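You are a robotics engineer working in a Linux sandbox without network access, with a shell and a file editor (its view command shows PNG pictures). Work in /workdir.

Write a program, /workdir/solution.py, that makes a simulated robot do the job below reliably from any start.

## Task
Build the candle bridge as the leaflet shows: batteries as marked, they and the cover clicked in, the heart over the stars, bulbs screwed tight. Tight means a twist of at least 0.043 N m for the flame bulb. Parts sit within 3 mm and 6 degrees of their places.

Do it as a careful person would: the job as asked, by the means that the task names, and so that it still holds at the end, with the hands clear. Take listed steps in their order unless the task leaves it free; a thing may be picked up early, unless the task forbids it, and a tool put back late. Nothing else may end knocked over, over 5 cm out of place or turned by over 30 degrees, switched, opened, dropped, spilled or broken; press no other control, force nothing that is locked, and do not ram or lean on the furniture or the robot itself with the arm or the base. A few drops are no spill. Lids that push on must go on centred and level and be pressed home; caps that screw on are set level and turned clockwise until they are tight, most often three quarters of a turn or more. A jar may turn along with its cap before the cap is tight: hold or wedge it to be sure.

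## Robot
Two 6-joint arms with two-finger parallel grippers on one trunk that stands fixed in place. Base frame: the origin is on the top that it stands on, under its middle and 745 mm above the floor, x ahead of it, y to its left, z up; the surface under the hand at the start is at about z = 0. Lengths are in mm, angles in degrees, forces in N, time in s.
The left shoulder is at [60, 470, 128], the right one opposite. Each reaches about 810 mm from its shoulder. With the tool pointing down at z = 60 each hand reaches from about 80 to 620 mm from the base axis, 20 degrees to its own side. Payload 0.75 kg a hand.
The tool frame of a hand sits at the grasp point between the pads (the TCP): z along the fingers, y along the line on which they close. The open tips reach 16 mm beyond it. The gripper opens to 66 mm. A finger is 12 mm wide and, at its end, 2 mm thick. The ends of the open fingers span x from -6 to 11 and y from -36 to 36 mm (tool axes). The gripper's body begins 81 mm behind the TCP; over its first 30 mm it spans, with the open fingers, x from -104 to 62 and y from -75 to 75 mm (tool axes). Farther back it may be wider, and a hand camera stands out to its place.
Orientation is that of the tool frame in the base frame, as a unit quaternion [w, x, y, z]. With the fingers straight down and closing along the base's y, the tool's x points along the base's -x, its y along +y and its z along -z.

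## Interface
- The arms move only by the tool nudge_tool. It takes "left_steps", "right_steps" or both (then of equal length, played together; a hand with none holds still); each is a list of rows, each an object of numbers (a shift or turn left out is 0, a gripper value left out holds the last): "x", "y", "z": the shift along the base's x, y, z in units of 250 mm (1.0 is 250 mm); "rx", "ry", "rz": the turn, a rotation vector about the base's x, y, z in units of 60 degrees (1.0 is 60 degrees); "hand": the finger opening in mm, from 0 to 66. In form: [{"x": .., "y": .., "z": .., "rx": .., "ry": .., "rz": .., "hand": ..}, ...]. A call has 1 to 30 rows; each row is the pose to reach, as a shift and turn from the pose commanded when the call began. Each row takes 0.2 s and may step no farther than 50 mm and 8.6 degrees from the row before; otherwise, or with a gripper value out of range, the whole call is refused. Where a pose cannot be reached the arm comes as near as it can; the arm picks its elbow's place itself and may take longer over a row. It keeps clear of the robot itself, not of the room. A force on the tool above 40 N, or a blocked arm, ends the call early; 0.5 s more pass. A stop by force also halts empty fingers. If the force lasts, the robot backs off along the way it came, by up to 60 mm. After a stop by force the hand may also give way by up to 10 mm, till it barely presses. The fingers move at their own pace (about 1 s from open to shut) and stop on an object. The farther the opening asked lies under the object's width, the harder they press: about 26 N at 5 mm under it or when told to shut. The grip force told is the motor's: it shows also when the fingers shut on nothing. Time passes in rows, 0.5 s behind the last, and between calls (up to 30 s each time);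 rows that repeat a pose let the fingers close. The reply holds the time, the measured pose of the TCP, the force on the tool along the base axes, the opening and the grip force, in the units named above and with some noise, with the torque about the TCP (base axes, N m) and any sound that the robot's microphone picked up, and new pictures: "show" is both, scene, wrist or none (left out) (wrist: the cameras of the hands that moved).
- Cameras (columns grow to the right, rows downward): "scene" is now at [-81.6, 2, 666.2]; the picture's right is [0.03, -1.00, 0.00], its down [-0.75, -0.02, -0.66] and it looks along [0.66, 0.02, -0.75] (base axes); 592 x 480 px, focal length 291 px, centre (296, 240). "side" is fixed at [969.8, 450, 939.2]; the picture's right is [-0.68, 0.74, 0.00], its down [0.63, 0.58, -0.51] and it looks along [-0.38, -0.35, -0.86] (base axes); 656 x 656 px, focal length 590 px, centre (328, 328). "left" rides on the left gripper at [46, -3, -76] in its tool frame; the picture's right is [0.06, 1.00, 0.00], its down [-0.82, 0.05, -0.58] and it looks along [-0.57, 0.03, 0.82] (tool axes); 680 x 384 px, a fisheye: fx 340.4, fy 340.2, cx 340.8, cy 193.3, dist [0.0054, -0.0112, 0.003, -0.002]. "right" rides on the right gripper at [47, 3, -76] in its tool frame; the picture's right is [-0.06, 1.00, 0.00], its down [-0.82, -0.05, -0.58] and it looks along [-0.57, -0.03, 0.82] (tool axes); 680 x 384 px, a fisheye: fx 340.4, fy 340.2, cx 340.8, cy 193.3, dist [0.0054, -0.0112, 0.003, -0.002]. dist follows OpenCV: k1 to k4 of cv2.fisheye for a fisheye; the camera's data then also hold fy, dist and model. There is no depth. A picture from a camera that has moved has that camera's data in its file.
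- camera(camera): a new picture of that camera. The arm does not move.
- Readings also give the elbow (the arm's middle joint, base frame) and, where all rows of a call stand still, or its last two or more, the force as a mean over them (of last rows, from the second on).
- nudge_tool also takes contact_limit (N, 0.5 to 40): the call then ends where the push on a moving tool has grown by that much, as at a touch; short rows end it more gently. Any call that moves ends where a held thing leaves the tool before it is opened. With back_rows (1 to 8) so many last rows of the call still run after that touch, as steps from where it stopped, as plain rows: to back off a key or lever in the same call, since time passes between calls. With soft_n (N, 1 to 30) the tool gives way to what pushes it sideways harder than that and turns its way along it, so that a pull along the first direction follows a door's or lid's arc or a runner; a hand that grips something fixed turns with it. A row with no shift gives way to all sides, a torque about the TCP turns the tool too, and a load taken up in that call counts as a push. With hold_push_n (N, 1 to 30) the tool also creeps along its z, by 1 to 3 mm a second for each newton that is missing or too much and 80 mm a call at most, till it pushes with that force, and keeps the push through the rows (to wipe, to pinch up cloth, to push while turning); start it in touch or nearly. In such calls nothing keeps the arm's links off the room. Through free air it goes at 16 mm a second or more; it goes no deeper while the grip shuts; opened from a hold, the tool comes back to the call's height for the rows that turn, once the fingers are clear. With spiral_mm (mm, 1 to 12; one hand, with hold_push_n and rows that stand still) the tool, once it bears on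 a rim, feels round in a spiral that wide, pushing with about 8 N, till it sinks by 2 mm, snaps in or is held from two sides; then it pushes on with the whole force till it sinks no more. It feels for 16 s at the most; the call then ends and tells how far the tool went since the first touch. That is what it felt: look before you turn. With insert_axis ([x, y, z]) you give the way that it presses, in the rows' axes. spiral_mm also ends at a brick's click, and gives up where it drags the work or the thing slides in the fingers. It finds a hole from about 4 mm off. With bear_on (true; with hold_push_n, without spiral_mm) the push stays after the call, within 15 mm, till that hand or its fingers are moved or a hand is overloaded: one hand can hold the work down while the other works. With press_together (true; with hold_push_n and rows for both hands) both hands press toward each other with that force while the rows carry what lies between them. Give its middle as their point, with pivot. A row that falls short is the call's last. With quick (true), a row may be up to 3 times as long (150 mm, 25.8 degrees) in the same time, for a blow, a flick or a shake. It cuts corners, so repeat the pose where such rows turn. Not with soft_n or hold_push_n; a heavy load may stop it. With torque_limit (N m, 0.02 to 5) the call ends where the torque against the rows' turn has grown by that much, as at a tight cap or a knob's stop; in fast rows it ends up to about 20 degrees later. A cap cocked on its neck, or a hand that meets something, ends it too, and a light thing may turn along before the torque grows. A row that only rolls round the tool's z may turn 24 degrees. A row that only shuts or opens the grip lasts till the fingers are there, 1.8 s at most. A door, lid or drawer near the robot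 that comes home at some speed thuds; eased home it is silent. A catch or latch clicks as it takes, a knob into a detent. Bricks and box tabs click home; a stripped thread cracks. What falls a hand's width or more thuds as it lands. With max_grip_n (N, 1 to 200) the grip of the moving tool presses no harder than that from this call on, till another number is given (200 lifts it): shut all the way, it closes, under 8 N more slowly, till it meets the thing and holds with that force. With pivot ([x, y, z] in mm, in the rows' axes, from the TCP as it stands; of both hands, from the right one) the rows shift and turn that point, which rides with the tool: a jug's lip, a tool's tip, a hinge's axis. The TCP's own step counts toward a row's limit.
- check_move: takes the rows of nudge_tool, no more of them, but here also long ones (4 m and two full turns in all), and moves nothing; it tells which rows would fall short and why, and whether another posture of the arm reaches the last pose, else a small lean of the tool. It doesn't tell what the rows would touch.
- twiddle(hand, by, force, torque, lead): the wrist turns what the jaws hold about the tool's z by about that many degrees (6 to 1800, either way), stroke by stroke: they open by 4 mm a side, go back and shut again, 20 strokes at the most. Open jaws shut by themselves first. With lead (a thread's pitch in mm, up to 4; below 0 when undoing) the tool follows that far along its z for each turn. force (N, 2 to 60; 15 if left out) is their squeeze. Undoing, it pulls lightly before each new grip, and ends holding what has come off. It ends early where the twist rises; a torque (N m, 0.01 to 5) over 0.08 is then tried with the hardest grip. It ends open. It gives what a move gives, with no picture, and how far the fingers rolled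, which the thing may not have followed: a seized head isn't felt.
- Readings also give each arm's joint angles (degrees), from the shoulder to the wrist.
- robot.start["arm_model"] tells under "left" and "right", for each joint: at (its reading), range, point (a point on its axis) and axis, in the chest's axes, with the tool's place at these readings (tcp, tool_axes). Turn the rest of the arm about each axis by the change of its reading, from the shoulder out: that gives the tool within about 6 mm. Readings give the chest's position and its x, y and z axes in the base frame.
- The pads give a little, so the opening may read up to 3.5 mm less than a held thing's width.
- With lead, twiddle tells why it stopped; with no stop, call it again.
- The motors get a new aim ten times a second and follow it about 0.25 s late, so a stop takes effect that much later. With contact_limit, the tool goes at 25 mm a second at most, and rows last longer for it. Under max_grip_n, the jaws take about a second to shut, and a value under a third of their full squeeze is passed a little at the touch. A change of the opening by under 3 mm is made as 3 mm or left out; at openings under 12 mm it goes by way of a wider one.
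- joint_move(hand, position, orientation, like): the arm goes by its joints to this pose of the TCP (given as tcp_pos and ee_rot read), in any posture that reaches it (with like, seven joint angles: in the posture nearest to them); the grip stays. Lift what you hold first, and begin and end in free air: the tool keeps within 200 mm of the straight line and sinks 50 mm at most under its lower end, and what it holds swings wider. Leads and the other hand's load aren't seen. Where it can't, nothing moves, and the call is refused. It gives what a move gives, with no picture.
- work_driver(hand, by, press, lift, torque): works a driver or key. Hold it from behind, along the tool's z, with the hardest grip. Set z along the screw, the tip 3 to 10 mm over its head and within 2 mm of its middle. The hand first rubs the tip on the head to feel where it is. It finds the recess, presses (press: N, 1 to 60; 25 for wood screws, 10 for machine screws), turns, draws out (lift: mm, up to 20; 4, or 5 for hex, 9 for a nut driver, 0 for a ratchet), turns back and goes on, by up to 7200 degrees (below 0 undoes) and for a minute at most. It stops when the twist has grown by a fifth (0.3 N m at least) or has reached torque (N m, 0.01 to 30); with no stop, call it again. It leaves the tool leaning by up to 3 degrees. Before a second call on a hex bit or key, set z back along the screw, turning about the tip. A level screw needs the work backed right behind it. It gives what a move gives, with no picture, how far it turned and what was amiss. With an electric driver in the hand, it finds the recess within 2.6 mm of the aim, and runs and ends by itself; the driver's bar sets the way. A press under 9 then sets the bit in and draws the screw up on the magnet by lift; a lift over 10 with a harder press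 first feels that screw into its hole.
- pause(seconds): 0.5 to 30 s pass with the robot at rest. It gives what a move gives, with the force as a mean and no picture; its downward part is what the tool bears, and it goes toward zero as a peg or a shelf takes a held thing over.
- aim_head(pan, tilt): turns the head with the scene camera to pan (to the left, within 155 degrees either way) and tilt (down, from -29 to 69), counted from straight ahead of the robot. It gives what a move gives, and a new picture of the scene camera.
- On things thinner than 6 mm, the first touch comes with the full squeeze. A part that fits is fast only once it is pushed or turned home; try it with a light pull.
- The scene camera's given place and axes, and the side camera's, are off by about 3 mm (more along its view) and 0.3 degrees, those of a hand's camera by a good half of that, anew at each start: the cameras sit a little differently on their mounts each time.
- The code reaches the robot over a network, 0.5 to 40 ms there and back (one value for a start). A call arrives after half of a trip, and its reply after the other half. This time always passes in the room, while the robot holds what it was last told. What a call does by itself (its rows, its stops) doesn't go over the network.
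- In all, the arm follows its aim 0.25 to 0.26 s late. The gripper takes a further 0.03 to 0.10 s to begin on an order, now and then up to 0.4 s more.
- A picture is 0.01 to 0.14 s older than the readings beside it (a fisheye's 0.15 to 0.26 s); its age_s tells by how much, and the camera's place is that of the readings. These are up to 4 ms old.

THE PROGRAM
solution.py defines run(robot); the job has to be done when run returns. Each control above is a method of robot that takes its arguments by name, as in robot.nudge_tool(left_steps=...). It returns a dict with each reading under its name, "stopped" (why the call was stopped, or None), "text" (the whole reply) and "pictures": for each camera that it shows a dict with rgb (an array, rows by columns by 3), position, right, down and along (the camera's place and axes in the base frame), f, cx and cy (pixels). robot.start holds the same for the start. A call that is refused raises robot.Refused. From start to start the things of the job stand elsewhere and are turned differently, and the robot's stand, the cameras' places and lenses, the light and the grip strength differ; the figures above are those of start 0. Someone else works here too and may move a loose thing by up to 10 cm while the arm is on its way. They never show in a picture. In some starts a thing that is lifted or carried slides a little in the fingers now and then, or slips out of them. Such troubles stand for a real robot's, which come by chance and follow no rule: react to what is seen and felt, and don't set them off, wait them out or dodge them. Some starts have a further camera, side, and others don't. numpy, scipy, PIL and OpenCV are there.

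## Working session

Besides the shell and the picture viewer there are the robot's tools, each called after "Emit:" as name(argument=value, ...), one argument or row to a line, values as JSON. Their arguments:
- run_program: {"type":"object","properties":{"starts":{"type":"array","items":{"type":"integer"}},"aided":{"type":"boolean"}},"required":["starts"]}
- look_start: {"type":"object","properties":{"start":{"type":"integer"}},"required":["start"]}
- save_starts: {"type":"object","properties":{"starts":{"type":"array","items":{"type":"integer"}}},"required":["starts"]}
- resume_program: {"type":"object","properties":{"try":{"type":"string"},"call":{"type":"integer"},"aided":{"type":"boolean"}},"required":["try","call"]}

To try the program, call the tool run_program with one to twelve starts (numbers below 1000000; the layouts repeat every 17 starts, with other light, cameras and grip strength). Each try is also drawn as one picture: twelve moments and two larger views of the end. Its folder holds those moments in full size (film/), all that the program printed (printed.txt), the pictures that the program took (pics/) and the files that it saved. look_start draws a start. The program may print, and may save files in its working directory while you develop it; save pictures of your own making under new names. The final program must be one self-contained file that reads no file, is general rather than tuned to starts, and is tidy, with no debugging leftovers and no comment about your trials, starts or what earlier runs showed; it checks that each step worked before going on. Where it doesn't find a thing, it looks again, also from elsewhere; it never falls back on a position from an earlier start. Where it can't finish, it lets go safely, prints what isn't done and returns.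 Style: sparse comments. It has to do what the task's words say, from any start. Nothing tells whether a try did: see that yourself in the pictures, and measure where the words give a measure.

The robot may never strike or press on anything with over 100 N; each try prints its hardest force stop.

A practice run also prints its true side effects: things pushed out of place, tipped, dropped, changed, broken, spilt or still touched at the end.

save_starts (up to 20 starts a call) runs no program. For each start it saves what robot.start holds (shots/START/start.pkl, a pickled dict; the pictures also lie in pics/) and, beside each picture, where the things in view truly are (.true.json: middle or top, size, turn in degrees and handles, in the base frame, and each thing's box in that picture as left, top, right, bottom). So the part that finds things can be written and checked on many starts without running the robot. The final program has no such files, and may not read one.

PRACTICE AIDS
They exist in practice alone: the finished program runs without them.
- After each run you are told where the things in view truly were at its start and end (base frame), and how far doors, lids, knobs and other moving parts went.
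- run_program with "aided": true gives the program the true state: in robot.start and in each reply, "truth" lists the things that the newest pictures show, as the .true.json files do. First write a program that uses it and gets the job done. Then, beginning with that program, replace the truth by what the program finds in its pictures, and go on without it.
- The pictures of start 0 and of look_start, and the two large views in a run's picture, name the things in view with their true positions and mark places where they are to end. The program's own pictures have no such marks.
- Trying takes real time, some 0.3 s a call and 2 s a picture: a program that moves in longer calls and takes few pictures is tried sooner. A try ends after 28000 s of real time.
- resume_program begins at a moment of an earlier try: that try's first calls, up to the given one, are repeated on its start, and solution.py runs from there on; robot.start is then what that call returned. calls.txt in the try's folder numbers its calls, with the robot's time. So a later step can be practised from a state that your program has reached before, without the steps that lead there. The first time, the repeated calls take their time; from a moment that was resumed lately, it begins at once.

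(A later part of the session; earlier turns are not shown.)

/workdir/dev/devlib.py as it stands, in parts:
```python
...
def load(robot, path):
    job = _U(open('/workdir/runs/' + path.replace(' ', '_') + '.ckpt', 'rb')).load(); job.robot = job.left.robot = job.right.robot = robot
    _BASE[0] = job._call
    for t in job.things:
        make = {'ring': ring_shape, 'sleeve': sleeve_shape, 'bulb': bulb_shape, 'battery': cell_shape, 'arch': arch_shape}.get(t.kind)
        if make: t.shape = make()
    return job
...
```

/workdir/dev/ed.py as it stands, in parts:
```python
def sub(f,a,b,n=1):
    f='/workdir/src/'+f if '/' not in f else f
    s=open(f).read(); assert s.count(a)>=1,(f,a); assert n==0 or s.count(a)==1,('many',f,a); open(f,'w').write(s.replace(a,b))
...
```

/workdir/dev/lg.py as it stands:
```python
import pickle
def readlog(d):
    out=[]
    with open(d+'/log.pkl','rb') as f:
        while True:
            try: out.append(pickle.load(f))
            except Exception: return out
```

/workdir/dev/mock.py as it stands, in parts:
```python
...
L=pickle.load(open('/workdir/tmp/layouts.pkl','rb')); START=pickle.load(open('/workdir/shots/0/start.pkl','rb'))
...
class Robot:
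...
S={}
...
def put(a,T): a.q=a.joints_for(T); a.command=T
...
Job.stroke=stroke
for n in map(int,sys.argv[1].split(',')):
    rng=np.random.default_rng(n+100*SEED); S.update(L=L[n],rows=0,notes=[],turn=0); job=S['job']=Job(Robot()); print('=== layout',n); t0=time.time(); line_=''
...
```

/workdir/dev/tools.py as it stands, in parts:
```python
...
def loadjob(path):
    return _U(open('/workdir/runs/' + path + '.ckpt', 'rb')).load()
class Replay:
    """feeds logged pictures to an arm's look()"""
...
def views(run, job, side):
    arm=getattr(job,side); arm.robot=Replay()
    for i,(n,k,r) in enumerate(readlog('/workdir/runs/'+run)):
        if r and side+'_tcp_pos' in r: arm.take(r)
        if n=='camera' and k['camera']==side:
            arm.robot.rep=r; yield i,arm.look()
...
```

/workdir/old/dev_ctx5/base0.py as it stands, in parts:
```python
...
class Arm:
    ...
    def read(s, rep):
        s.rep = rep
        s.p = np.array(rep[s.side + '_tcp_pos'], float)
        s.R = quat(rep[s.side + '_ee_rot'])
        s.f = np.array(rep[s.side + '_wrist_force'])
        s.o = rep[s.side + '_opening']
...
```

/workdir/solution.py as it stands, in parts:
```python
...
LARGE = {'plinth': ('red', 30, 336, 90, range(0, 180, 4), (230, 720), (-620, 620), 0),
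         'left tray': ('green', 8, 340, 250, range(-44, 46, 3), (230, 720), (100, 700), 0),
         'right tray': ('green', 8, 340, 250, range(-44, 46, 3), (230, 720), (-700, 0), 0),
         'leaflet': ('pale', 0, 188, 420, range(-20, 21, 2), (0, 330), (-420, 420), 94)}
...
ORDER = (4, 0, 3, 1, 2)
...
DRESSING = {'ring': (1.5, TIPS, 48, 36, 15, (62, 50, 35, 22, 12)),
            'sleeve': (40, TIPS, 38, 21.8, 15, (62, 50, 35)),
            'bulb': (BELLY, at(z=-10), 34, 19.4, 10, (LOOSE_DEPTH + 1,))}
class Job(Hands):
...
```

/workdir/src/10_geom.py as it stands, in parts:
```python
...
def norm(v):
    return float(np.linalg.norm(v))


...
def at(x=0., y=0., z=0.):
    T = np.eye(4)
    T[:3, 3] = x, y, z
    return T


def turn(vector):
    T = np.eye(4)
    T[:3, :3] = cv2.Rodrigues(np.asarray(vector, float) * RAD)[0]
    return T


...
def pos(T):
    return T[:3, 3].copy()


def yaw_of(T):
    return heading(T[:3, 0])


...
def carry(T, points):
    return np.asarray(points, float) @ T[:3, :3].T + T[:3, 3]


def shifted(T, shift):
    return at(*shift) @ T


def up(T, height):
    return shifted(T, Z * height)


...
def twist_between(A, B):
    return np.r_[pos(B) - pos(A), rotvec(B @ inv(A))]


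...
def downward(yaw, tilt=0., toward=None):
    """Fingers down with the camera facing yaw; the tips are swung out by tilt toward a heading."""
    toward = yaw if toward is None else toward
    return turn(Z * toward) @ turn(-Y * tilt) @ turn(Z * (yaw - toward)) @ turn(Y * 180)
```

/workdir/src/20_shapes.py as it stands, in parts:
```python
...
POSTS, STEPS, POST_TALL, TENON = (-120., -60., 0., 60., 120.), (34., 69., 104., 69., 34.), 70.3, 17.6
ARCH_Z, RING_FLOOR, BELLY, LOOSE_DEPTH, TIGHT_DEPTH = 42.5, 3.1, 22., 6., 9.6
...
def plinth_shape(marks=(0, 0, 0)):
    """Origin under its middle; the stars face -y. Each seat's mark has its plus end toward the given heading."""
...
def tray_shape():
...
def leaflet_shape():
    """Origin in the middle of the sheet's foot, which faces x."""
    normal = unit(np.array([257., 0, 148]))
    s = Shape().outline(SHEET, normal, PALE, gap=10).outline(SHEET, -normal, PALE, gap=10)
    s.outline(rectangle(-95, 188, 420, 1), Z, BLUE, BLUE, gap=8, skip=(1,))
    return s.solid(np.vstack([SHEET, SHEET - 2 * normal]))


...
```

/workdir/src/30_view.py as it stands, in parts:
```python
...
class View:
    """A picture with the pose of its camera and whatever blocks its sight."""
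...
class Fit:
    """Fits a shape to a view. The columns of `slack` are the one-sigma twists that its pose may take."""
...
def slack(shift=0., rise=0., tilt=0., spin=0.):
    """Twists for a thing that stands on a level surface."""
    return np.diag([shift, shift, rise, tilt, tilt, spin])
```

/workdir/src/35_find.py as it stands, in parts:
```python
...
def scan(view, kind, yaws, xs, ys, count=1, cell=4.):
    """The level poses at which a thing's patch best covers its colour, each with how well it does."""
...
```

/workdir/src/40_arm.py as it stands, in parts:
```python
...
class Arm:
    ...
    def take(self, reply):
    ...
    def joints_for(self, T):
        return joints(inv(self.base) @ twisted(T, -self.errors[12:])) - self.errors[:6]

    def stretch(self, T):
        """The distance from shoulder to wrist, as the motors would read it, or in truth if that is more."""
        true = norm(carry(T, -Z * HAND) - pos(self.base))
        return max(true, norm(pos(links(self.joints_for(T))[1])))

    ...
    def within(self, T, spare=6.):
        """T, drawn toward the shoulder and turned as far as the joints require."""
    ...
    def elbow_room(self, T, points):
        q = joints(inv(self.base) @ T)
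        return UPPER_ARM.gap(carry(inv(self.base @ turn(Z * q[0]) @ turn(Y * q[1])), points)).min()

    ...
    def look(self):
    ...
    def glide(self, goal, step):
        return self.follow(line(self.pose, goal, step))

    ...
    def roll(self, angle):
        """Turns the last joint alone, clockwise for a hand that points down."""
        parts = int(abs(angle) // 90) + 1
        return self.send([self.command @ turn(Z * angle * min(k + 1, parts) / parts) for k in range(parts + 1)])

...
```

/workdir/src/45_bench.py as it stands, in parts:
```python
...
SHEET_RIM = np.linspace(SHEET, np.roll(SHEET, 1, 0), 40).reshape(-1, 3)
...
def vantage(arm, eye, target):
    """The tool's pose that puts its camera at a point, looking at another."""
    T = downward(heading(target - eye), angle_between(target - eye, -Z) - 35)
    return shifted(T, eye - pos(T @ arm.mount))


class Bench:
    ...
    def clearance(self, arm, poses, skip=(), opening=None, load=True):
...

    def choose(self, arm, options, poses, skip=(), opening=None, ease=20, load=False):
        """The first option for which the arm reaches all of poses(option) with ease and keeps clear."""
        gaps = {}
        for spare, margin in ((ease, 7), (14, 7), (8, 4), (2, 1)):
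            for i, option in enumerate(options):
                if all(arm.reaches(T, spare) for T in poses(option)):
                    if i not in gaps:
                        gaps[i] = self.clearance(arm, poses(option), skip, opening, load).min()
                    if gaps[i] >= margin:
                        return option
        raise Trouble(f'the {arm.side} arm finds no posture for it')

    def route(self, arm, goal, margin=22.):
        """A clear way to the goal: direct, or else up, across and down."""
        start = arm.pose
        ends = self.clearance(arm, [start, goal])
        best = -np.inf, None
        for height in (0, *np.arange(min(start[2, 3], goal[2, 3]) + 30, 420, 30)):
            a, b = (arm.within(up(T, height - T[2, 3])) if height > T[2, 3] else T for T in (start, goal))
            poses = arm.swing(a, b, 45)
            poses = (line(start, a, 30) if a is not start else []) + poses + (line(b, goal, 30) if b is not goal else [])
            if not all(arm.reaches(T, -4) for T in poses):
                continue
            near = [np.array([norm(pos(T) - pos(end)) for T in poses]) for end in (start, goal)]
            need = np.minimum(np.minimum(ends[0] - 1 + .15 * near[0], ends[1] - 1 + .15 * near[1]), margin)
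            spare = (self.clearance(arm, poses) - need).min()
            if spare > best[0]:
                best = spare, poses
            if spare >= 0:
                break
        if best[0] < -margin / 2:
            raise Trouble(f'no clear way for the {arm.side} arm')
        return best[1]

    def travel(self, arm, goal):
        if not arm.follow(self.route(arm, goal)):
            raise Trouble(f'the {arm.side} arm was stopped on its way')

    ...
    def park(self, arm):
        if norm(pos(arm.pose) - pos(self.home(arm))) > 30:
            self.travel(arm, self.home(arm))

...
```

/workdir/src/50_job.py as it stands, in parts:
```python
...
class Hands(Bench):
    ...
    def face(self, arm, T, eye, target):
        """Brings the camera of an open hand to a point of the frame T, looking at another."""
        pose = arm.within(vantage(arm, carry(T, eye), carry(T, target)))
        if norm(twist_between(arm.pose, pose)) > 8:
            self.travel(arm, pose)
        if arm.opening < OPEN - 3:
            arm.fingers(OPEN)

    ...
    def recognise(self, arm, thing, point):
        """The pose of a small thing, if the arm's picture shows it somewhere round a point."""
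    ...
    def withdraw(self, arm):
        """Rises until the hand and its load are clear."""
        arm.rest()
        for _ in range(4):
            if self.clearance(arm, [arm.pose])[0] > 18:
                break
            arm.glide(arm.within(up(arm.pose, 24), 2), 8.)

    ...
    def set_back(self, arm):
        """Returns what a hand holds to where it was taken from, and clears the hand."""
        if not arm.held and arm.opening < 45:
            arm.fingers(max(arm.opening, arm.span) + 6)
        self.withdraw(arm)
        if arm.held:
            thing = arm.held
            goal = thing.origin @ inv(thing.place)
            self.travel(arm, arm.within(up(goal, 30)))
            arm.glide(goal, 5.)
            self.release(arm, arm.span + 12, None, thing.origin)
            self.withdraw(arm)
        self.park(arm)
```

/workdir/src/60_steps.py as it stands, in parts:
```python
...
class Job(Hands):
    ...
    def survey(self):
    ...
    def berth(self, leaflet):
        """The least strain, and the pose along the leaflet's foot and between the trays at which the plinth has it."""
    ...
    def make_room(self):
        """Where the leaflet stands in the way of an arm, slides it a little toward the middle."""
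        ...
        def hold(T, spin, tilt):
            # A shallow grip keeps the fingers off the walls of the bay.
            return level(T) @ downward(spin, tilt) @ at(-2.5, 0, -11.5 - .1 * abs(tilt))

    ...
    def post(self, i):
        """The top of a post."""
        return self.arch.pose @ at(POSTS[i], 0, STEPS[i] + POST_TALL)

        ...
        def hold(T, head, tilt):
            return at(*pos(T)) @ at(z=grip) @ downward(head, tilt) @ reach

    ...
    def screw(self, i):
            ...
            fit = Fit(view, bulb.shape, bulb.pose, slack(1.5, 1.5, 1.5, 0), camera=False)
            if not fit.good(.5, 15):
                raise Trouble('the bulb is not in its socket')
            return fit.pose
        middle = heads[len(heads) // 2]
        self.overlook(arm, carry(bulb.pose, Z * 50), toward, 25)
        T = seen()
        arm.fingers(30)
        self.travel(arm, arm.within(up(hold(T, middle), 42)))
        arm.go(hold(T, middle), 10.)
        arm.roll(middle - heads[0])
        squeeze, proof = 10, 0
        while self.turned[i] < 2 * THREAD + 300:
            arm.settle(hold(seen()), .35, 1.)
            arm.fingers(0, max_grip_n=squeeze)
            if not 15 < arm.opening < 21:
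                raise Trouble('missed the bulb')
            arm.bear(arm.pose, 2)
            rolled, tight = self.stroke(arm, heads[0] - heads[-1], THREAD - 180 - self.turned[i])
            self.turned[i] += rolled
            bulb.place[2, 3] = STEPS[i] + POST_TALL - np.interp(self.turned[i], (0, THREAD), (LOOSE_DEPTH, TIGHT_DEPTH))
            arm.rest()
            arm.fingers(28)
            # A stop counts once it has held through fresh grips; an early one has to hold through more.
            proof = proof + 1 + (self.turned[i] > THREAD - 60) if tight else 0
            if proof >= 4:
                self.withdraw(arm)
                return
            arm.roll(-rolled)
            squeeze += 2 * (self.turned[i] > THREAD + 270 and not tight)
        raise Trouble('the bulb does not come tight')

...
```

```bash
cd /workdir && nproc && (for g in 0,1,2 3,4,5 6,7,8 9,10,11 12,13 14,15,16; do (OMP_NUM_THREADS=1 timeout 550 python3 dev/mock.py $g > tmp/mock_$g.txt 2>&1 &) ; done; sleep 5; while pgrep -f dev/mock.py >/dev/null; do sleep 3; done); cat tmp/mock_0,1,2.txt tmp/mock_3,4,5.txt
```

```text
2
=== layout 0
 | plinth: carry_ 22 | cell 1: postur [0, 0] | cell 2: postur [0, 8] | cell 3: postur [0, 24] | cover: postur [0, 8]; fit_co -12 | arch: postur [0, 18] | ring 5: (-70, 0); 0; -70; 62 | ring 1: (-86, 26); 0; -86; 22 | ring 4: (-70, 0); 0; -70; 62 | ring 2: (-78, 16); 0; -78; 35 | ring 3: (-70, 10); 0; -70; 62 | sleeve 5: (-70, 0); 0; -70; 62 | sleeve 1: (-78, 30); 0; -78; 35 | sleeve 4: (-70, 0); 0; -70; 62 | sleeve 2: (-78, 22); 0; -78; 35 | sleeve 3: (-70, 16); 0; -70; 62 | bulb 5: (-70, 0); 0; -70; seen find_post<24; 7.0 | screw 5: left stroke 320 tilt 0 | bulb 1: (-62, 22); 0; -62; seen find_post<24; 7.0 | screw 1: right stroke 320 tilt 0 | bulb 4: (-62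, 0); 0; -62; seen find_post<24; 7.0 | screw 4: left stroke 320 tilt 0 | bulb 2: (-78, 18); 0; -78; seen find_post<24; 7.0 | screw 2: right stroke 320 tilt 2 | bulb 3: (-110, 38); 0; -110; seen find_post<24; 7.0 | screw 3: left stroke 320 tilt 0 | last look: seen offset<look_over 1; seen offset<look_over 0 | 1451 s, cpu 175
=== layout 1
 | plinth: carry_ 6 | cell 1: postur [0, 0] | cell 2: postur [0, 12] | cell 3: postur [0, 28] | cover: postur [0, 14]; fit_co -12 | arch: postur [180, -22] | ring 5: (-70, 0); 0; -70; 35 | ring 1: (-78, 22); 0; -78; 22 | ring 4: (-70, 0); 0; -70; 62 | ring 2: (-78, 14); 0; -78; 35 | ring 3: (-70, 6); 0; -70; 62 | sleeve 5: (-70, 0); 0; -70; 62 | sleeve 1: (-70, 26); 0; -70; 35 | sleeve 4: (-70, 0); 0; -70; 62 | sleeve 2: (-78, 20); 0; -78; 50 | sleeve 3: (-70, 14); 0; -70; 62 | bulb 5: (-70, 0); 0; -70; seen find_post<24; 7.0 | screw 5: left stroke 320 tilt 0 | bulb 1: (-62, 22); 0; -62; seen find_post<24; 7.0 | screw 1: right stroke 320 tilt 0 | bulb 4: (-54, 0); 0; -54; seen find_post<24; 7.0 | screw 4: left stroke 320 tilt 0 | bulb 2: (-78, 16); 0; -78; seen find_post<24; 7.0 | screw 2: left stroke 320 tilt 6 | bulb 3: (-70, 8); 0; -70; seen find_post<24; 7.0 | screw 3: left stroke 320 tilt 0 | last look: seen offset<look_over 1; seen offset<look_over 0 | 1398 s, cpu 150
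=== layout 2
 | plinth: draw_p (6, 0); carry_ 6 | cell 1: postur [0, 0] | cell 2: postur [0, 10] | cell 3: postur [0, 28] | cover: postur [0, 10]; fit_co -12 | arch: postur [0, 20] | ring 5: (-70, 0); 0; -70; 35 | ring 1: (-78, 24); 0; -78; 12 | ring 4: (-70, 0); 0; -70; 62 | ring 2: (-62, 14); 0; -62; 12 | ring 3: (-70, 8); 0; -70; 62 | sleeve 5: (-70, 0); 0; -70; 62 | sleeve 1: (-78, 28); 0; -78; 35 | sleeve 4: (-70, 0); 0; -70; 62 | sleeve 2: (-70, 20); 0; -70; 35 | sleeve 3: (-70, 14); 0; -70; 62 | bulb 5: (-70, 0); 0; -70; seen find_post<24; 7.0 | screw 5: left stroke 320 tilt 0 | bulb 1: (-78, 22); 0; -78; seen find_post<24; 7.0 | screw 1: right stroke 320 tilt 0 | bulb 4: (-62, 0); 0; -62; seen find_post<24; 7.0 | screw 4: left stroke 320 tilt 0 | bulb 2: (-70, 16); 0; -70; seen find_post<24; 7.0 | screw 2: right stroke 320 tilt 4 | bulb 3: (-110, 36); 0; -110; seen find_post<24; 7.0 | screw 3: left stroke 320 tilt 0 | last look: seen offset<look_over 1; seen offset<look_over 0 | 1421 s, cpu 149
=== layout 3
 | plinth: draw_p (4, 0); carry_ 6 | cell 1: postur [0, 0] | cell 2: postur [0, 6] | cell 3: postur [0, 22] | cover: postur [0, 8]; fit_co -12 | arch: postur [0, 16] | ring 5: (-70, 0); 0; -70; 62 | ring 1: (-86, 26); 0; -86; 22 | ring 4: (-70, 0); 0; -70; 62 | ring 2: (-78, 16); 0; -78; 35 | ring 3: (-78, 8); 0; -78; 62 | sleeve 5: (-70, 0); 0; -70; 62 | sleeve 1: (-78, 28); 0; -78; 35 | sleeve 4: (-70, 0); 0; -70; 62 | sleeve 2: (-70, 20); 0; -70; 35 | sleeve 3: (-70, 14); 0; -70; 62 | bulb 5: (-70, 0); 0; -70; seen find_post<24; 7.0 | screw 5: left stroke 320 tilt 0 | bulb 1: (-78, 22); 0; -78; seen find_post<24; 7.0 | screw 1: right stroke 320 tilt 0 | bulb 4: (-62, 0); 0; -62; seen find_post<24; 7.0 | screw 4: left stroke 320 tilt 0 | bulb 2: (-62, 16); 0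; -62; seen find_post<24; 7.0 | screw 2: right stroke 320 tilt 2 | bulb 3: (-102, 40); 0; -102; seen find_post<24; 7.0 | screw 3: left stroke 320 tilt 0 | last look: seen offset<look_over 1; seen offset<look_over 0 | 1428 s, cpu 176
=== layout 4
 | plinth: draw_p (18, 0); carry_ 10 | cell 1: postur [0, 0] | cell 2: postur [0, 8] | cell 3: postur [0, 24] | cover: postur [0, 10]; fit_co -12 | arch: postur [180, -18] | ring 5: (-70, 0); 0; -70; 50 | ring 1: (-86, 26); 0; -86; 22 | ring 4: (-70, 0); 0; -70; 50 | ring 2: (-78, 16); 0; -78; 35 | ring 3: (-70, 10); 0; -70; 62 | sleeve 5: (-70, 0); 0; -70; 62 | sleeve 1: (-70, 28); 0; -70; 35 | sleeve 4: (-70, 0); 0; -70; 62 | sleeve 2: (-78, 22); 0; -78; 35 | sleeve 3: (-70, 16); 0; -70; 62 | bulb 5: (-70, 0); 0; -70; seen find_post<24; 7.0 | screw 5: left stroke 320 tilt 0 | bulb 1: (-78, 22); 0; -78; seen find_post<24; 7.0 | screw 1: right stroke 320 tilt 0 | bulb 4: (-62, 0); 0; -62; seen find_post<24; 7.0 | screw 4: left stroke 320 tilt 0 | bulb 2: (-78, 18); 0; -78; seen find_post<24; 7.0 | screw 2: right stroke 320 tilt 4 | bulb 3: (-110, 38); 0; -110; seen find_post<24; 7.0 | screw 3: left stroke 320 tilt 0 | last look: seen offset<look_over 1; seen offset<look_over 0 | 1425 s, cpu 167
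=== layout 5
 | plinth: carry_ 26 | cell 1: postur [0, 0] | cell 2: postur [0, 6] | cell 3: postur [0, 22] | cover: postur [0, 8]; fit_co -12 | arch: postur [0, 16] | ring 5: (-70, 0); 0; -70; 50 | ring 1: (-86, 24); 0; -86; 22 | ring 4: (-70, 0); 0; -70; 50 | ring 2: (-78, 16); 0; -78; 35 | ring 3: (-78, 8); 0; -78; 62 | sleeve 5: (-70, 0); 0; -70; 62 | sleeve 1: (-78, 28); 0; -78; 35 | sleeve 4: (-70, 0); 0; -70; 62 | sleeve 2: (-70, 20); 0; -70; 35 | sleeve 3: (-70, 14); 0; -70; 62 | bulb 5: (-70, 0); 0; -70; seen find_post<24; 7.0 | screw 5: left stroke 320 tilt 0 | bulb 1: (-78, 22); 0; -78; seen find_post<24; 7.0 | screw 1: right stroke 320 tilt 0 | bulb 4: (-62, 0); 0; -62; seen find_post<24; 7.0 | screw 4: left stroke 320 tilt 0 | bulb 2: (-70, 16); 0; -70; seen find_post<24; 7.0 | screw 2: right stroke 320 tilt 2 | bulb 3: (-102, 40); 0; -102; seen find_post<24; 7.0 | screw 3: left stroke 320 tilt 0 | last look: seen offset<look_over 1; seen offset<look_over 0 | 1416 s, cpu 141
```

```bash
cd /workdir && cut -c1-2000 tmp/mock_6,7,8.txt tmp/mock_9,10,11.txt tmp/mock_12,13.txt tmp/mock_14,15,16.txt | sed -e 's/seen find_post<24; //g' | awk '{print}' | sed -e 's/| ring 5.*| ring 1/| ring 1/; s/| sleeve 5[^|]*//; s/| sleeve 4[^|]*//; s/| ring 4[^|]*//; s/| bulb 5[^|]*//; s/| bulb 4[^|]*//; s/| screw 5: left stroke 320 tilt 0//; s/| screw 4: left stroke 320 tilt 0//'
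cat > tmp/dbg.py <<'E'
import sys; sys.argv=['x','0']
src=open('/workdir/dev/mock.py').read().split("for n in map")[0]; exec(src)
n=0; rng=np.random.default_rng(n); S.update(L=L[n],rows=0,notes=[],turn=0); job=S['job']=Job(Robot())
for a in job.arms: a.errors[:6]=rng.normal(size=6)*[1,.6,.8,2,1.5,1.5]; a.covariance*=.01
job.survey(); job.make_room(); job.plinth.put(None, job.berth(job.leaflet.pose)[1]); job.arch.put(job.plinth, at(z=ARCH_Z)); job.cover.put(job.plinth, at(z=42))
for c in job.cells: c.put(job.plinth, at(z=21))
for kind in DRESSING:
    for i in ORDER:
        if (kind,i)!=('bulb',2): job.parts[kind][i].put(job.arch, at(POSTS[i],0,STEPS[i]+DRESSING[kind][5]))
job.park(job.right); job.park(job.left)
arm=job.left; i=2; grip, reach, opening, width, squeeze, height, depths = DRESSING['bulb']; own=[job.parts[k][i] for k in DRESSING]
for head in (-46,-70,-94):
  for tilt in range(0,40,4):
    pose=lambda z: up(at(*pos(job.post(i)))@at(z=grip)@downward(head,tilt)@reach,z)
    P=[shifted(pose(18), turn(Z*head)[:3,0]*12), pose(4), pose(-depths[-1])]
    print(head,tilt,[round(arm.stretch(T)) for T in P],arm.joints_for(P[0]),job.clearance(arm,P,own,width+6,False))
E
OMP_NUM_THREADS=1 python3 tmp/dbg.py
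```

```text
=== layout 6
 | plinth: carry_ 24 | cell 1: postur [0, 0] | cell 2: postur [0, 14] | cell 3: postur [0, 30] | cover: postur [0, 16]; fit_co -12 | arch: postur [0, 24] | ring 1: (-78, 22); 0; -78; 22 | ring 2: (-70, 10); 0; -70; 35 | ring 3: (-70, 2); 0; -70; 62 | sleeve 1: (-70, 24); 0; -70; 35 | sleeve 2: (-70, 16); 0; -70; 50 | sleeve 3: (-70, 10); 0; -70; 62  | bulb 1: (-86, 22); 0; -86; 7.0 | screw 1: right stroke 320 tilt 0  | bulb 2: (-78, 12); 0; -78; 7.0 | screw 2: left stroke 320 tilt 2 | bulb 3: (-70, 4); 0; -70; 7.0 | screw 3: left stroke 320 tilt 0 | last look: seen offset<look_over 1; seen offset<look_over 0 | 1425 s, cpu 157
=== layout 7
 | plinth: draw_p (10, 0); carry_ 4 | markings: clear travel<face<read_plinth 9 end 9 | cell 1: postur [0, 0] | cell 2: postur [0, 8] | cell 3: postur [0, 24] | cover: postur [0, 10]; fit_co -12 | arch: postur [0, 20] | ring 1: (-86, 26); 0; -86; 22 | ring 2: (-78, 14); 0; -78; 35 | ring 3: (-78, 6); 0; -78; 62 | sleeve 1: (-78, 26); 0; -78; 35 | sleeve 2: (-70, 18); 0; -70; 50 | sleeve 3: (-62, 12); 0; -62; 62  | bulb 1: (-78, 24); 0; -78; 7.0 | screw 1: right stroke 320 tilt 0  | bulb 2: (-70, 14); 0; -70; 7.0 | screw 2: right stroke 320 tilt 4 | bulb 3: (-102, 38); 0; -102; 7.0 | screw 3: left stroke 320 tilt 0 | last look: seen offset<look_over 1; seen offset<look_over 0 | 1445 s, cpu 182
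=== layout 8
 | plinth: carry_ 16 | cell 1: postur [0, 0] | cell 2: postur [0, 10] | cell 3: postur [0, 26] | cover: postur [0, 10]; fit_co -12 | arch: postur [0, 20] | ring 1: (-78, 20); 0; -78; 22 | ring 2: (-78, 10); 0; -78; 35 | ring 3: (-86, 2); 0; -86; 62 | sleeve 1: (-78, 24); 0; -78; 35 | sleeve 2: (-78, 16); 0; -78; 50 | sleeve 3: (-78, 10); 0; -78; 62  | bulb 1: (-62, 20); 0; -62; 7.0 | screw 1: right stroke 320 tilt 0  | bulb 2: (-78, 12); 0; -78; 7.0 | screw 2: left stroke 320 tilt 2 | bulb 3: (-70, 4); 0; -70; 7.0 | screw 3: left stroke 320 tilt 0 | last look: seen offset<look_over 1; seen offset<look_over 0 | 1436 s, cpu 132
=== layout 9
 | plinth: draw_p (4, 0); carry_ 0 | markings: clear travel<face<read_plinth 20 end 20 | cell 1: postur [0, 0] | cell 2: postur [0, 12] | cell 3: postur [0, 28] | cover: postur [0, 14]; fit_co -12 | arch: postur [0, 22] | ring 1: (-78, 22); 0; -78; 22 | ring 2: (-78, 10); 0; -78; 35 | ring 3: (-78, 0); 0; -78; 62 | sleeve 1: (-78, 24); 0; -78; 35 | sleeve 2: (-78, 14); 0; -78; 62 | sleeve 3: (-78, 8); 0; -78; 62  | bulb 1: (-62, 22); 0; -62; 7.0 | screw 1: right stroke 320 tilt 0  | bulb 2: (-78, 10); 0; -78; 7.0 | screw 2: clear travel<screw<attempt -3 end -3; left stroke 320 tilt 4 | bulb 3: (-78, 2); 0; -78; 7.0 | screw 3: left stroke 320 tilt 0 | last look: seen offset<look_over 1; seen offset<look_over 0 | 1501 s, cpu 182
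=== layout 10
 | plinth: carry_ 12 | cell 1: postur [0, 0] | cell 2: postur [0, 6] | cell 3: postur [0, 22] | cover: postur [0, 8]; fit_co -12 | arch: postur [0, 18] | ring 1: (-78, 22); 0; -78; 22 | ring 2: (-78, 14); 0; -78; 35 | ring 3: (-78, 6); 0; -78; 62 | sleeve 1: (-70, 26); 0; -70; 35 | sleeve 2: (-62, 18); 0; -62; 50 | sleeve 3: (-62, 12); 0; -62; 62  | bulb 1: (-62, 22); 0; -62; 7.0 | screw 1: right stroke 320 tilt 0  | bulb 2: (-78, 16); 0; -78; 7.0 | screw 2: right stroke 320 tilt 2 | bulb 3: (-110, 38); 0; -110; 7.0 | screw 3: left stroke 320 tilt 0 | last look: seen offset<look_over 1; seen offset<look_over 0 | 1422 s, cpu 168
=== layout 11
 | plinth: draw_p (12, 0); carry_ 6 | markings: clear travel<face<read_plinth 7 end 7 | cell 1: postur [0, 0] | cell 2: postur [0, 10] | cell 3: postur [0, 26] | cover: postur [0, 12]; fit_co -12 | arch: postur [0, 20] | ring 1: (-78, 28); 0; -78; 22 | ring 2: (-78, 16); 0; -78; 35 | ring 3: (-78, 6); 0; -78; 62 | sleeve 1: (-70, 30); 0; -70; 35 | sleeve 2: (-70, 18); 0; -70; 50 | sleeve 3: (-78, 12); 0; -78; 62  | bulb 1: (-70, 28); 0; -70; 7.0 | screw 1: right stroke 320 tilt 0  | bulb 2: (-78, 16); 0; -78; 7.0 | screw 2: right stroke 320 tilt 4 | bulb 3: (-110, 36); 0; -110; 7.0 | screw 3: left stroke 320 tilt 0 | last look: seen offset<look_over 1; seen offset<look_over 0 | 1505 s, cpu 147
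=== layout 12
 | plinth: carry_ 24 | cell 1: postur [0, 0] | cell 2: postur [0, 12] | cell 3: postur [0, 28] | cover: postur [0, 14]; fit_co -12 | arch: postur [0, 22] | ring 1: (-78, 20); 0; -78; 22 | ring 2: (-78, 12); 0; -78; 35 | ring 3: (-70, 4); 0; -70; 62 | sleeve 1: (-70, 24); 0; -70; 35 | sleeve 2: (-78, 18); 0; -78; 50 | sleeve 3: (-62, 10); 0; -62; 62  | bulb 1: (-86, 22); 0; -86; 7.0 | screw 1: right stroke 320 tilt 0  | bulb 2: (-78, 14); 0; -78; 7.0 | screw 2: left stroke 320 tilt 2 | bulb 3: (-70, 6); 0; -70; 7.0 | screw 3: left stroke 320 tilt 0 | last look: seen offset<look_over 1; seen offset<look_over 0 | 1433 s, cpu 149
=== layout 13
 | plinth: carry_ 26 | cell 1: postur [0, 0] | cell 2: postur [0, 8] | cell 3: postur [0, 26] | cover: postur [0, 10]; fit_co -12 | arch: postur [0, 20] | ring 1: (-78, 22); 0; -78; 22 | ring 2: (-78, 12); 0; -78; 35 | ring 3: (-78, 4); 0; -78; 62 | sleeve 1: (-78, 26); 0; -78; 35 | sleeve 2: (-78, 18); 0; -78; 50 | sleeve 3: (-78, 12); 0; -78; 62  | bulb 1: (-62, 22); 0; -62; 7.0 | screw 1: right stroke 320 tilt 0  | bulb 2: (-78, 14); 0; -78; 7.0 | screw 2: left stroke 320 tilt 4 | bulb 3: (-70, 6); 0; -70; 7.0 | screw 3: left stroke 320 tilt 0 | last look: seen offset<look_over 1; seen offset<look_over 0 | 1408 s, cpu 152
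=== layout 14
 | plinth: carry_ 10 | cell 1: postur [0, 0] | cell 2: postur [0, 8] | cell 3: postur [0, 24] | cover: postur [0, 10]; fit_co -12 | arch: postur [0, 18] | ring 1: (-86, 26); 0; -86; 22 | ring 2: (-70, 18); 0; -70; 12 | ring 3: (-70, 12); 0; -70; 62 | sleeve 1: (-78, 32); 0; -78; 35 | sleeve 2: (-78, 24); 0; -78; 35 | sleeve 3: (-70, 18); 0; -70; 62  | bulb 1: (-78, 26); 0; -78; 7.0 | screw 1: right stroke 320 tilt 0  | bulb 2: (-78, 20); 0; -78; 7.0 | screw 2: right stroke 320 tilt 4 | bulb 3: (-110, 38); 0; -110; 7.0 | screw 3: left stroke 320 tilt 2 | last look: seen offset<look_over 1; seen offset<look_over 0 | 1419 s, cpu 177
=== layout 15
 | plinth: draw_p (2, 0); carry_ 2 | markings: clear travel<face<read_plinth 16 end 16 | cell 1: postur [0, 0] | cell 2: postur [0, 12] | cell 3: postur [0, 28] | cover: postur [0, 12]; fit_co -12 | arch: postur [0, 22] | ring 1: (-78, 24); 0; -78; 22 | ring 2: (-62, 12); 0; -62; 12 | ring 3: (-70, 6); 0; -70; 62 | sleeve 1: (-78, 26); 0; -78; 35 | sleeve 2: (-70, 18); 0; -70; 50 | sleeve 3: (-70, 12); 0; -70; 62  | bulb 1: (-70, 22); 0; -70; 7.0 | screw 1: right stroke 320 tilt 0  | bulb 2: (-70, 14); 0; -70; 7.0 | screw 2: left stroke 320 tilt 6 | bulb 3: (-70, 8); 0; -70; 7.0 | screw 3: left stroke 320 tilt 0 | last look: seen offset<look_over 1; seen offset<look_over 0 | 1445 s, cpu 172
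=== layout 16
 | plinth: carry_ 14 | cell 1: postur [0, 0] | cell 2: postur [0, 4] | cell 3: postur [0, 22] | cover: postur [0, 6]; fit_co -12 | arch: postur [0, 16] | ring 1: (-78, 24); 0; -78; 22 | ring 2: (-78, 16); 0; -78; 35 | ring 3: (-78, 8); 0; -78; 62 | sleeve 1: (-70, 28); 0; -70; 35 | sleeve 2: (-70, 20); 0; -70; 35 | sleeve 3: (-78, 14); 0; -78; 62  | bulb 1: (-78, 22); 0; -78; 7.0 | screw 1: right stroke 320 tilt 0  | bulb 2: (-62, 16); 0; -62; 7.0 | screw 2: right stroke 320 tilt 0 | bulb 3: (-78, 40); -15; -78; 7.0 | screw 3: left stroke 320 tilt 0 | last look: seen offset<look_over 1; seen offset<look_over 0 | 1443 s, cpu 135
-46 0 [611, 594, 588] [-58.  45.  11.  -0. 124. -12.] [33. 18.  8.]
-46 4 [599, 582, 576] [-58.  36.  28.   1. 113. -12.] [32. 18.  7.]
-46 8 [587, 570, 564] [-59.  29.  40.   2. 103. -12.] [31. 17.  7.]
-46 12 [574, 557, 551] [-59.  25.  48.   2.  96. -13.] [31. 17.  7.]
-46 16 [561, 544, 537] [-59.  21.  55.   3.  89. -13.] [31. 17.  7.]
-46 20 [548, 530, 524] [-60.  17.  62.   4.  82. -14.] [30. 16.  7.]
-46 24 [534, 516, 510] [-60.  14.  68.   6.  76. -15.] [30. 16.  7.]
-46 28 [520, 503, 496] [-61.  11.  73.   7.  70. -16.] [30. 16.  6.]
-46 32 [506, 488, 482] [-61.   8.  78.   9.  63. -17.] [29. 15.  6.]
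-46 36 [492, 474, 468] [-61.   6.  83.  11.  57. -19.] [29. 15.  6.]
-70 0 [611, 594, 588] [-58.  45.  11.  -0. 124.  11.] [30. 18.  8.]
-70 4 [599, 582, 576] [-58.  36.  28.  -1. 113.  11.] [32. 18.  7.]
-70 8 [587, 570, 564] [-58.  29.  40.  -2. 103.  11.] [31. 17.  7.]
-70 12 [574, 557, 551] [-57.  25.  48.  -3.  96.  12.] [31. 17.  7.]
-70 16 [561, 544, 537] [-57.  21.  55.  -4.  89.  12.] [31. 17.  7.]
-70 20 [548, 530, 524] [-56.  17.  62.  -5.  82.  13.] [30. 16.  7.]
-70 24 [534, 517, 510] [-56.  14.  68.  -6.  76.  14.] [30. 16.  7.]
-70 28 [520, 503, 496] [-56.  11.  73.  -7.  70.  15.] [30. 16.  7.]
-70 32 [506, 488, 482] [-55.   8.  78.  -9.  63.  16.] [29. 15.  6.]
-70 36 [492, 474, 468] [-55.   6.  83. -11.  57.  18.] [29. 15.  6.]
-94 0 [610, 594, 588] [-59.  45.  11.  -0. 124.  35.] [28. 18.  8.]
-94 4 [600, 584, 578] [-58.  36.  27.  -3. 113.  35.] [32. 18.  7.]
-94 8 [590, 574, 568] [-57.  31.  38.  -5. 106.  35.] [31. 17.  7.]
-94 12 [579, 563, 557] [-56.  26.  45.  -8.  99.  36.] [31. 17.  7.]
-94 16 [568, 553, 546] [-55.  23.  52. -10.  93.  37.] [31. 17.  7.]
-94 20 [557, 541, 535] [-54.  20.  58. -13.  88.  39.] [30. 16.  7.]
-94 24 [545, 530, 524] [-52.  17.  63. -16.  82.  41.] [30. 16.  7.]
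-94 28 [534, 519, 512] [-51.  15.  68. -19.  78.  43.] [30. 16.  7.]
-94 32 [522, 507, 501] [-50.  12.  72. -23.  73.  46.] [29. 15.  7.]
-94 36 [510, 496, 489] [-49.  10.  76. -27.  69.  49.] [29. 15.  6.]
```

```bash
cd /workdir && cat dev/ed.py && cat > tmp/dbg.py <<'E'
import sys; sys.argv=['x','0']
src=open('/workdir/dev/mock.py').read().split("for n in map")[0]; exec(src)
for n in (7,11,15,9,6):
  rng=np.random.default_rng(n); S.update(L=L[n],rows=0,notes=[],turn=0); job=S['job']=Job(Robot())
  for a in job.arms: a.errors[:6]=rng.normal(size=6)*[1,.6,.8,2,1.5,1.5]; a.covariance*=.01
  job.survey(); job.make_room(); job.plinth.put(None, job.berth(job.leaflet.pose)[1])
  arm=job.left; T=job.plinth.pose
  for eye,tg in (((0,-100,190),(0,90,0)),((40,-100,190),(40,90,0)),((40,-100,190),(0,90,0)),((60,-100,190),(0,60,0)),((70,-110,190),(-20,50,0))):
    P=arm.within(vantage(arm,carry(T,eye),carry(T,tg)))
    print(n,eye,pos(T),pos(job.leaflet.pose),round(arm.stretch(P)),arm.joints_for(P),job.clearance(arm,[P]),arm.elbow_room(P,carry(job.leaflet.pose,SHEET_RIM)).round())
E
OMP_NUM_THREADS=1 python3 tmp/dbg.py
```

```text
def sub(f,a,b,n=1):
    f='/workdir/src/'+f if '/' not in f else f
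    s=open(f).read(); assert s.count(a)>=1,(f,a); assert n==0 or s.count(a)==1,('many',f,a); open(f,'w').write(s.replace(a,b))
def between(f,a,b,new):
    """replace from the start of a up to (not including) b"""
    f='/workdir/src/'+f if '/' not in f else f
    s=open(f).read(); i=s.index(a); j=s.index(b,i+1) if b else len(s); open(f,'w').write(s[:i]+new+s[j:])
7 (0, -100, 190) [317.  58.   0.] [267.  81.   0.] 567 [-51.  38.  53.  -6.  96. 132.] [9.] 9.0
7 (40, -100, 190) [317.  58.   0.] [267.  81.   0.] 539 [-49.  31.  66.  -5.  91. 135.] [23.] 23.0
7 (40, -100, 190) [317.  58.   0.] [267.  81.   0.] 544 [-49.  32.  64.  -7.  91. 123.] [23.] 23.0
7 (60, -100, 190) [317.  58.   0.] [267.  81.   0.] 530 [-48.  29.  70.  -5.  85. 116.] [27.] 27.0
7 (70, -110, 190) [317.  58.   0.] [267.  81.   0.] 536 [-46.  30.  67.  -7.  86. 109.] [29.] 29.0
11 (0, -100, 190) [315.  61.   0.] [263. 113.   0.] 562 [-51.  36.  55.  -7.  94. 128.] [7.] 7.0
11 (40, -100, 190) [315.  61.   0.] [263. 113.   0.] 533 [-48.  28.  68.  -7.  89. 132.] [20.] 20.0
11 (40, -100, 190) [315.  61.   0.] [263. 113.   0.] 538 [-48.  29.  66.  -8.  88. 120.] [18.] 18.0
11 (60, -100, 190) [315.  61.   0.] [263. 113.   0.] 524 [-48.  26.  71.  -6.  83. 112.] [22.] 22.0
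11 (70, -110, 190) [315.  61.   0.] [263. 113.   0.] 529 [-46.  27.  70.  -8.  84. 105.] [25.] 25.0
15 (0, -100, 190) [323.  65.   0.] [272.  82.   0.] 564 [-49.  38.  54.  -7.  94. 128.] [16.] 16.0
15 (40, -100, 190) [323.  65.   0.] [272.  82.   0.] 536 [-46.  31.  67.  -6.  89. 132.] [31.] 31.0
15 (40, -100, 190) [323.  65.   0.] [272.  82.   0.] 541 [-46.  32.  65.  -8.  88. 120.] [28.] 28.0
15 (60, -100, 190) [323.  65.   0.] [272.  82.   0.] 527 [-45.  29.  70.  -5.  83. 112.] [33.] 33.0
15 (70, -110, 190) [323.  65.   0.] [272.  82.   0.] 533 [-43.  30.  68.  -8.  84. 105.] [37.] 37.0
9 (0, -100, 190) [304.  75.   0.] [253. 100.   0.] 545 [-50.  32.  64.  -9.  89. 130.] [20.] 20.0
9 (40, -100, 190) [304.  75.   0.] [253. 100.   0.] 516 [-47.  26.  76.  -9.  85. 133.] [31.] 31.0
9 (40, -100, 190) [304.  75.   0.] [253. 100.   0.] 521 [-48.  27.  74. -11.  84. 121.] [30.] 30.0
9 (60, -100, 190) [304.  75.   0.] [253. 100.   0.] 507 [-47.  24.  79.  -8.  79. 113.] [33.] 33.0
9 (70, -110, 190) [304.  75.   0.] [253. 100.   0.] 512 [-45.  25.  77. -10.  80. 107.] [36.] 36.0
6 (0, -100, 190) [319.  74.   0.] [266.  96.   0.] 550 [-51.  33.  63.  -8.  90. 124.] [30.] 30.0
6 (40, -100, 190) [319.  74.   0.] [266.  96.   0.] 521 [-48.  26.  75.  -8.  85. 127.] [42.] 42.0
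6 (40, -100, 190) [319.  74.   0.] [266.  96.   0.] 526 [-48.  27.  73.  -9.  85. 116.] [41.] 41.0
6 (60, -100, 190) [319.  74.   0.] [266.  96.   0.] 511 [-47.  24.  78.  -6.  80. 107.] [46.] 46.0
6 (70, -110, 190) [319.  74.   0.] [266.  96.   0.] 516 [-45.  25.  77.  -9.  80. 101.] [49.] 49.0
```

```bash
cd /workdir && python3 - <<'E'
import sys; sys.path.insert(0,'dev')
from ed import *
sub('45_bench.py',"((ease, 7), (14, 7), (8, 4), (2, 1))","((ease, 6), (14, 6), (8, 4), (2, 1))")
sub('45_bench.py','''    def choose(self, arm,''','''    def tucked(self, arm, T, spare=6.):
        """T, drawn in until the arm reaches it with its elbow clear of the leaflet."""
        for more in range(0, 40, 4):
            pose = arm.within(T, spare + more)
            if not self.leaflet or arm.elbow_room(pose, carry(self.leaflet.pose, SHEET_RIM)) > 8:
                break
        return pose

    def choose(self, arm,''')
sub('45_bench.py',"a, b = (arm.within(up(T, height - T[2, 3])) if","a, b = (self.tucked(arm, up(T, height - T[2, 3])) if")
sub('50_job.py',"pose = arm.within(vantage(arm, carry(T, eye), carry(T, target)))","pose = self.tucked(arm, vantage(arm, carry(T, eye), carry(T, target)))")
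sub('50_job.py',"""            if self.clearance(arm, [arm.pose])[0] > 18:
                break
            arm.glide(arm.within(up(arm.pose, 24), 2), 8.)""","""            if self.clearance(arm, [arm.pose], [self.leaflet])[0] > 18:
                break
            arm.glide(self.tucked(arm, up(arm.pose, 24), 2), 8.)""")
sub('50_job.py',"self.travel(arm, arm.within(up(goal, 30)))","self.travel(arm, self.tucked(arm, up(goal, 30)))")
sub('60_steps.py',"self.travel(arm, arm.within(up(hold(T, middle), 42)))","self.travel(arm, self.tucked(arm, up(hold(T, middle), 42)))")
sub('60_steps.py',"""            if proof >= 4:
                self.withdraw(arm)""","""            if proof >= 4:
                arm.roll(heads[0] - middle - rolled)
                self.withdraw(arm)""")
E
grep -n "arm.roll\|middle" src/60_steps.py
```

```text
82:        """Where the leaflet stands in the way of an arm, slides it a little toward the middle."""
316:        def by_middle(T, spin, tilt):
320:            self.grasp(arm, arch, self.posture(arch, place, by_middle, 30, [arch], 24), 44, 24, 45)
469:        middle = heads[len(heads) // 2]
473:        self.travel(arm, self.tucked(arm, up(hold(T, middle), 42)))
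474:        arm.go(hold(T, middle), 10.)
475:        arm.roll(middle - heads[0])
491:                arm.roll(heads[0] - middle - rolled)
494:            arm.roll(-rolled)
503:            arm.roll(stride)
507:                arm.roll(2.)
```

```bash
cd /workdir && ls shots shots/3 && cat > tmp/spot.py <<'E'
import sys; sys.path.insert(0,'/workdir/dev')
from tools import *
L=pickle.load(open('/workdir/tmp/layouts.pkl','rb'))
for n in range(17):
    st=pickle.load(open(f'/workdir/shots/{n}/start.pkl','rb')); v=View(st['pictures']['scene']); out=''
    for kind,shape,key in (('plinth',plinth_shape(),'P'),('left tray',tray_shape(),'L'),('right tray',tray_shape(),'R'),('leaflet',leaflet_shape(),'F')):
        (T,cover),=scan(v,kind.split()[-1],*LARGE[kind])
        fit=Fit(v,shape,T@at(x=94*(kind=='leaflet')),slack(10,0,0,3))
        w=twist_between(L[n][key],fit.pose)
        out+=' | %s %.2f %.2f d %.0f %.0f %.1f'%(key,cover,fit.share,w[0],w[1],w[5])
    print(n,out)
E
OMP_NUM_THREADS=1 python3 tmp/spot.py; ls runs | tail -15; ls runs/028_start10 | head -50
```

```text
shots:
0
1
10
11
12
13
14
15
16
2
3
4
5
6
7
8
9

shots/3:
pics
start.pkl
0  | P 0.63 0.73 d 0 -0 0.0 | L 0.67 0.89 d 0 0 -0.0 | R 0.49 0.50 d 0 0 -0.0 | F 0.96 0.98 d -0 -0 0.0
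1  | P 0.78 0.83 d 0 0 0.0 | L 0.65 0.94 d 0 0 0.0 | R 0.64 0.79 d 0 0 0.0 | F 0.92 0.99 d 0 0 -0.0
2  | P 0.79 0.85 d 0 0 0.0 | L 0.55 0.94 d 0 0 0.0 | R 0.58 0.77 d 0 0 -0.0 | F 0.93 0.99 d 0 0 0.0
3  | P 0.78 0.84 d 0 -0 -0.0 | L 0.65 0.93 d 0 0 -0.0 | R 0.64 0.81 d 0 0 0.0 | F 0.93 0.84 d 0 0 -0.0
4  | P 0.49 0.61 d 0 0 -0.0 | L 0.64 0.94 d 0 0 0.0 | R 0.45 0.44 d 0 0 0.0 | F 0.82 0.98 d 0 0 0.0
5  | P 0.73 0.84 d 0 0 0.0 | L 0.71 0.94 d 0 0 -0.0 | R 0.44 0.47 d 0 0 -0.0 | F 0.93 0.93 d 0 -0 0.0
6  | P 0.78 0.83 d -0 -0 0.0 | L 0.62 0.95 d 0 0 -0.0 | R 0.61 0.78 d 0 0 -0.0 | F 0.94 0.80 d 0 0 0.0
7  | P 0.52 0.65 d -0 -0 0.0 | L 0.54 0.92 d 0 0 -0.0 | R 0.42 0.47 d 0 0 0.0 | F 0.88 0.97 d 0 0 0.0
8  | P 0.76 0.93 d 0 0 -0.0 | L 0.72 0.82 d 0 0 0.0 | R 0.66 0.80 d 0 0 -0.0 | F 0.94 0.53 d 0 0 -0.0
9  | P 0.53 0.63 d 0 0 0.0 | L 0.62 0.90 d 0 0 -0.0 | R 0.38 0.54 d 0 0 0.0 | F 0.95 0.91 d 0 0 -0.0
10  | P 0.71 0.76 d 0 0 0.0 | L 0.68 0.96 d 0 0 -0.0 | R 0.40 0.52 d 0 0 0.0 | F 0.92 0.74 d 0 0 0.0
11  | P 0.79 0.85 d -0 -0 -0.0 | L 0.64 0.97 d 0 0 -0.0 | R 0.63 0.78 d 0 0 -0.0 | F 0.96 0.90 d 0 -0 -0.0
12  | P 0.79 0.92 d -0 -0 0.0 | L 0.67 0.95 d 0 0 -0.0 | R 0.61 0.80 d 0 0 0.0 | F 0.92 1.00 d 0 0 -0.0
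13  | P 0.68 0.72 d 0 0 -0.0 | L 0.63 0.96 d 0 0 0.0 | R 0.49 0.39 d 0 0 0.0 | F 0.92 1.00 d 0 -0 -0.0
14  | P 0.68 0.75 d 0 0 0.0 | L 0.63 0.94 d 0 0 0.0 | R 0.42 0.46 d 0 0 -0.0 | F 0.84 0.99 d 0 0 -0.0
15  | P 0.78 0.83 d 0 0 -0.0 | L 0.63 0.95 d 0 0 0.0 | R 0.61 0.79 d 0 0 0.0 | F 0.95 0.98 d 0 0 0.0
16  | P 0.76 0.85 d 0 0 0.0 | L 0.64 0.91 d 0 0 0.0 | R 0.63 0.78 d 0 0 0.0 | F 0.91 0.79 d 0 -0 -0.0
026_start10
027_start10
028_start0
028_start1
028_start11
028_start12
028_start13
028_start16
028_start2
028_start4
028_start5
028_start6
028_start8
028_start9
029_start0ls: cannot access 'runs/028_start10': No such file or directory
```

```bash
cd /workdir && cat > tmp/recog.py <<'E'
import sys; sys.path.insert(0,'/workdir/dev')
from tools import *
import re
for run in ('028_start2','028_start5','028_start12'):
    notes=open(f'runs/{run}/notes.txt').read().splitlines()
    steps={}; cur=None; prev=None
    for l in notes:
        if l.startswith('STEP'): prev=cur; cur=l[5:]
        m=re.match(r'(\d+) +fit \d+ .*locate',l)
        if m and cur not in steps: steps[cur]=(int(m[1]),prev)
    log=list(readlog('/workdir/runs/'+run))
    for name in ('battery 1','battery 3','cover','arch','ring 5','ring 2','sleeve 5','sleeve 2','bulb 5'):
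        if name not in steps: continue
        call,prev=steps[name]; job=loadjob(run+'/'+prev.replace(' ','_'))
        kind=name.split()[0]; k=int(name.split()[1])-1 if ' ' in name else 0
        thing=job.cells[k] if kind=='battery' else job.parts[kind][k] if kind in DRESSING else getattr(job,kind)
        arm=job.left if kind in DRESSING else job.right; arm.robot=Replay()
        for i in range(job._call+1,call+1):
            r=log[i][2]
            if r and arm.side+'_tcp_pos' in r: arm.take(r)
        arm.robot.rep=log[call][2]; assert log[call][0]=='camera',log[call][0]
        true=thing.pose; thing.put(None,shifted(true,(60,-50,0))); t0=time.time()
        v=arm.look(); sc=scan(v,kind,yaw_of(true)+np.arange(-90,90,10 if kind in('battery','cover') else 90)[1:],true[0,3]+np.array((-200,200)),true[1,3]+np.array((-240,240)),5)
        f=job.recognise(arm,thing,pos(thing.pose))
        print(run,name,'found',None if f is None else twist_between(true,f).round(0),'scan',[(int(norm(pos(T)[:2]-pos(true)[:2])),round(float(c),2)) for T,c in sc],'%.0fs'%(time.time()-t0))
E
OMP_NUM_THREADS=1 timeout 560 python3 tmp/recog.py
```

```text
Traceback (most recent call last):
  File "/workdir/tmp/recog.py", line 20, in <module>
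    if r and arm.side+'_tcp_pos' in r: arm.take(r)
                                       ~~~~~~~~^^^
  File "/workdir/src/40_arm.py", line 114, in take
    self.snapped |= any(sound in str(reply.get('heard')) for sound in ('snap', 'click'))
    ^^^^^^^^^^^^
AttributeError: 'Arm' object has no attribute 'snapped'. Did you mean: 'stopped'?
```

```bash
cd /workdir && sed -i 's/arm.robot=Replay()$/arm.robot=Replay(); arm.snapped=False/' tmp/recog.py && OMP_NUM_THREADS=1 timeout 560 python3 tmp/recog.py
```

```text
028_start2 battery 1 found [ 3.  2.  0.  0. -0. -0.] scan [(4, 0.99), (76, 0.98), (148, 0.97), (172, 0.47), (28, 0.36)] 3s
028_start2 battery 3 found [ 0.  0.  0.  0. -0. -0.] scan [(8, 0.98), (36, 0.46), (20, 0.28), (33, 0.15), (31, 0.15)] 3s
028_start5 battery 1 found [12.  5.  0.  0.  0.  3.] scan [(88, 0.98), (12, 0.97), (169, 0.95), (186, 0.37), (106, 0.36)] 3s
028_start5 battery 3 found [   3.  -14.    0.   -0.    0. -180.] scan [(8, 0.98), (32, 0.43), (37, 0.25), (20, 0.25), (20, 0.18)] 3s
028_start5 cover found [-1. -1.  0.  0. -0.  0.] scan [(36, 0.63), (96, 0.47), (24, 0.46), (95, 0.29), (82, 0.29)] 2s
028_start5 arch found [-1. -1.  0.  0. -0.  0.] scan [(52, 0.59), (4, 0.53), (88, 0.47), (17, 0.11), (20, 0.11)] 2s
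028_start12 battery 1 found [  5. -10.   0.  -0.   0.  -2.] scan [(12, 0.99), (82, 0.98), (149, 0.97), (80, 0.37), (160, 0.37)] 3s
028_start12 battery 3 found [ 5.  6.  0.  0. -0. -0.] scan [(25, 0.97), (5, 0.51), (52, 0.34), (39, 0.21), (21, 0.15)] 3s
```

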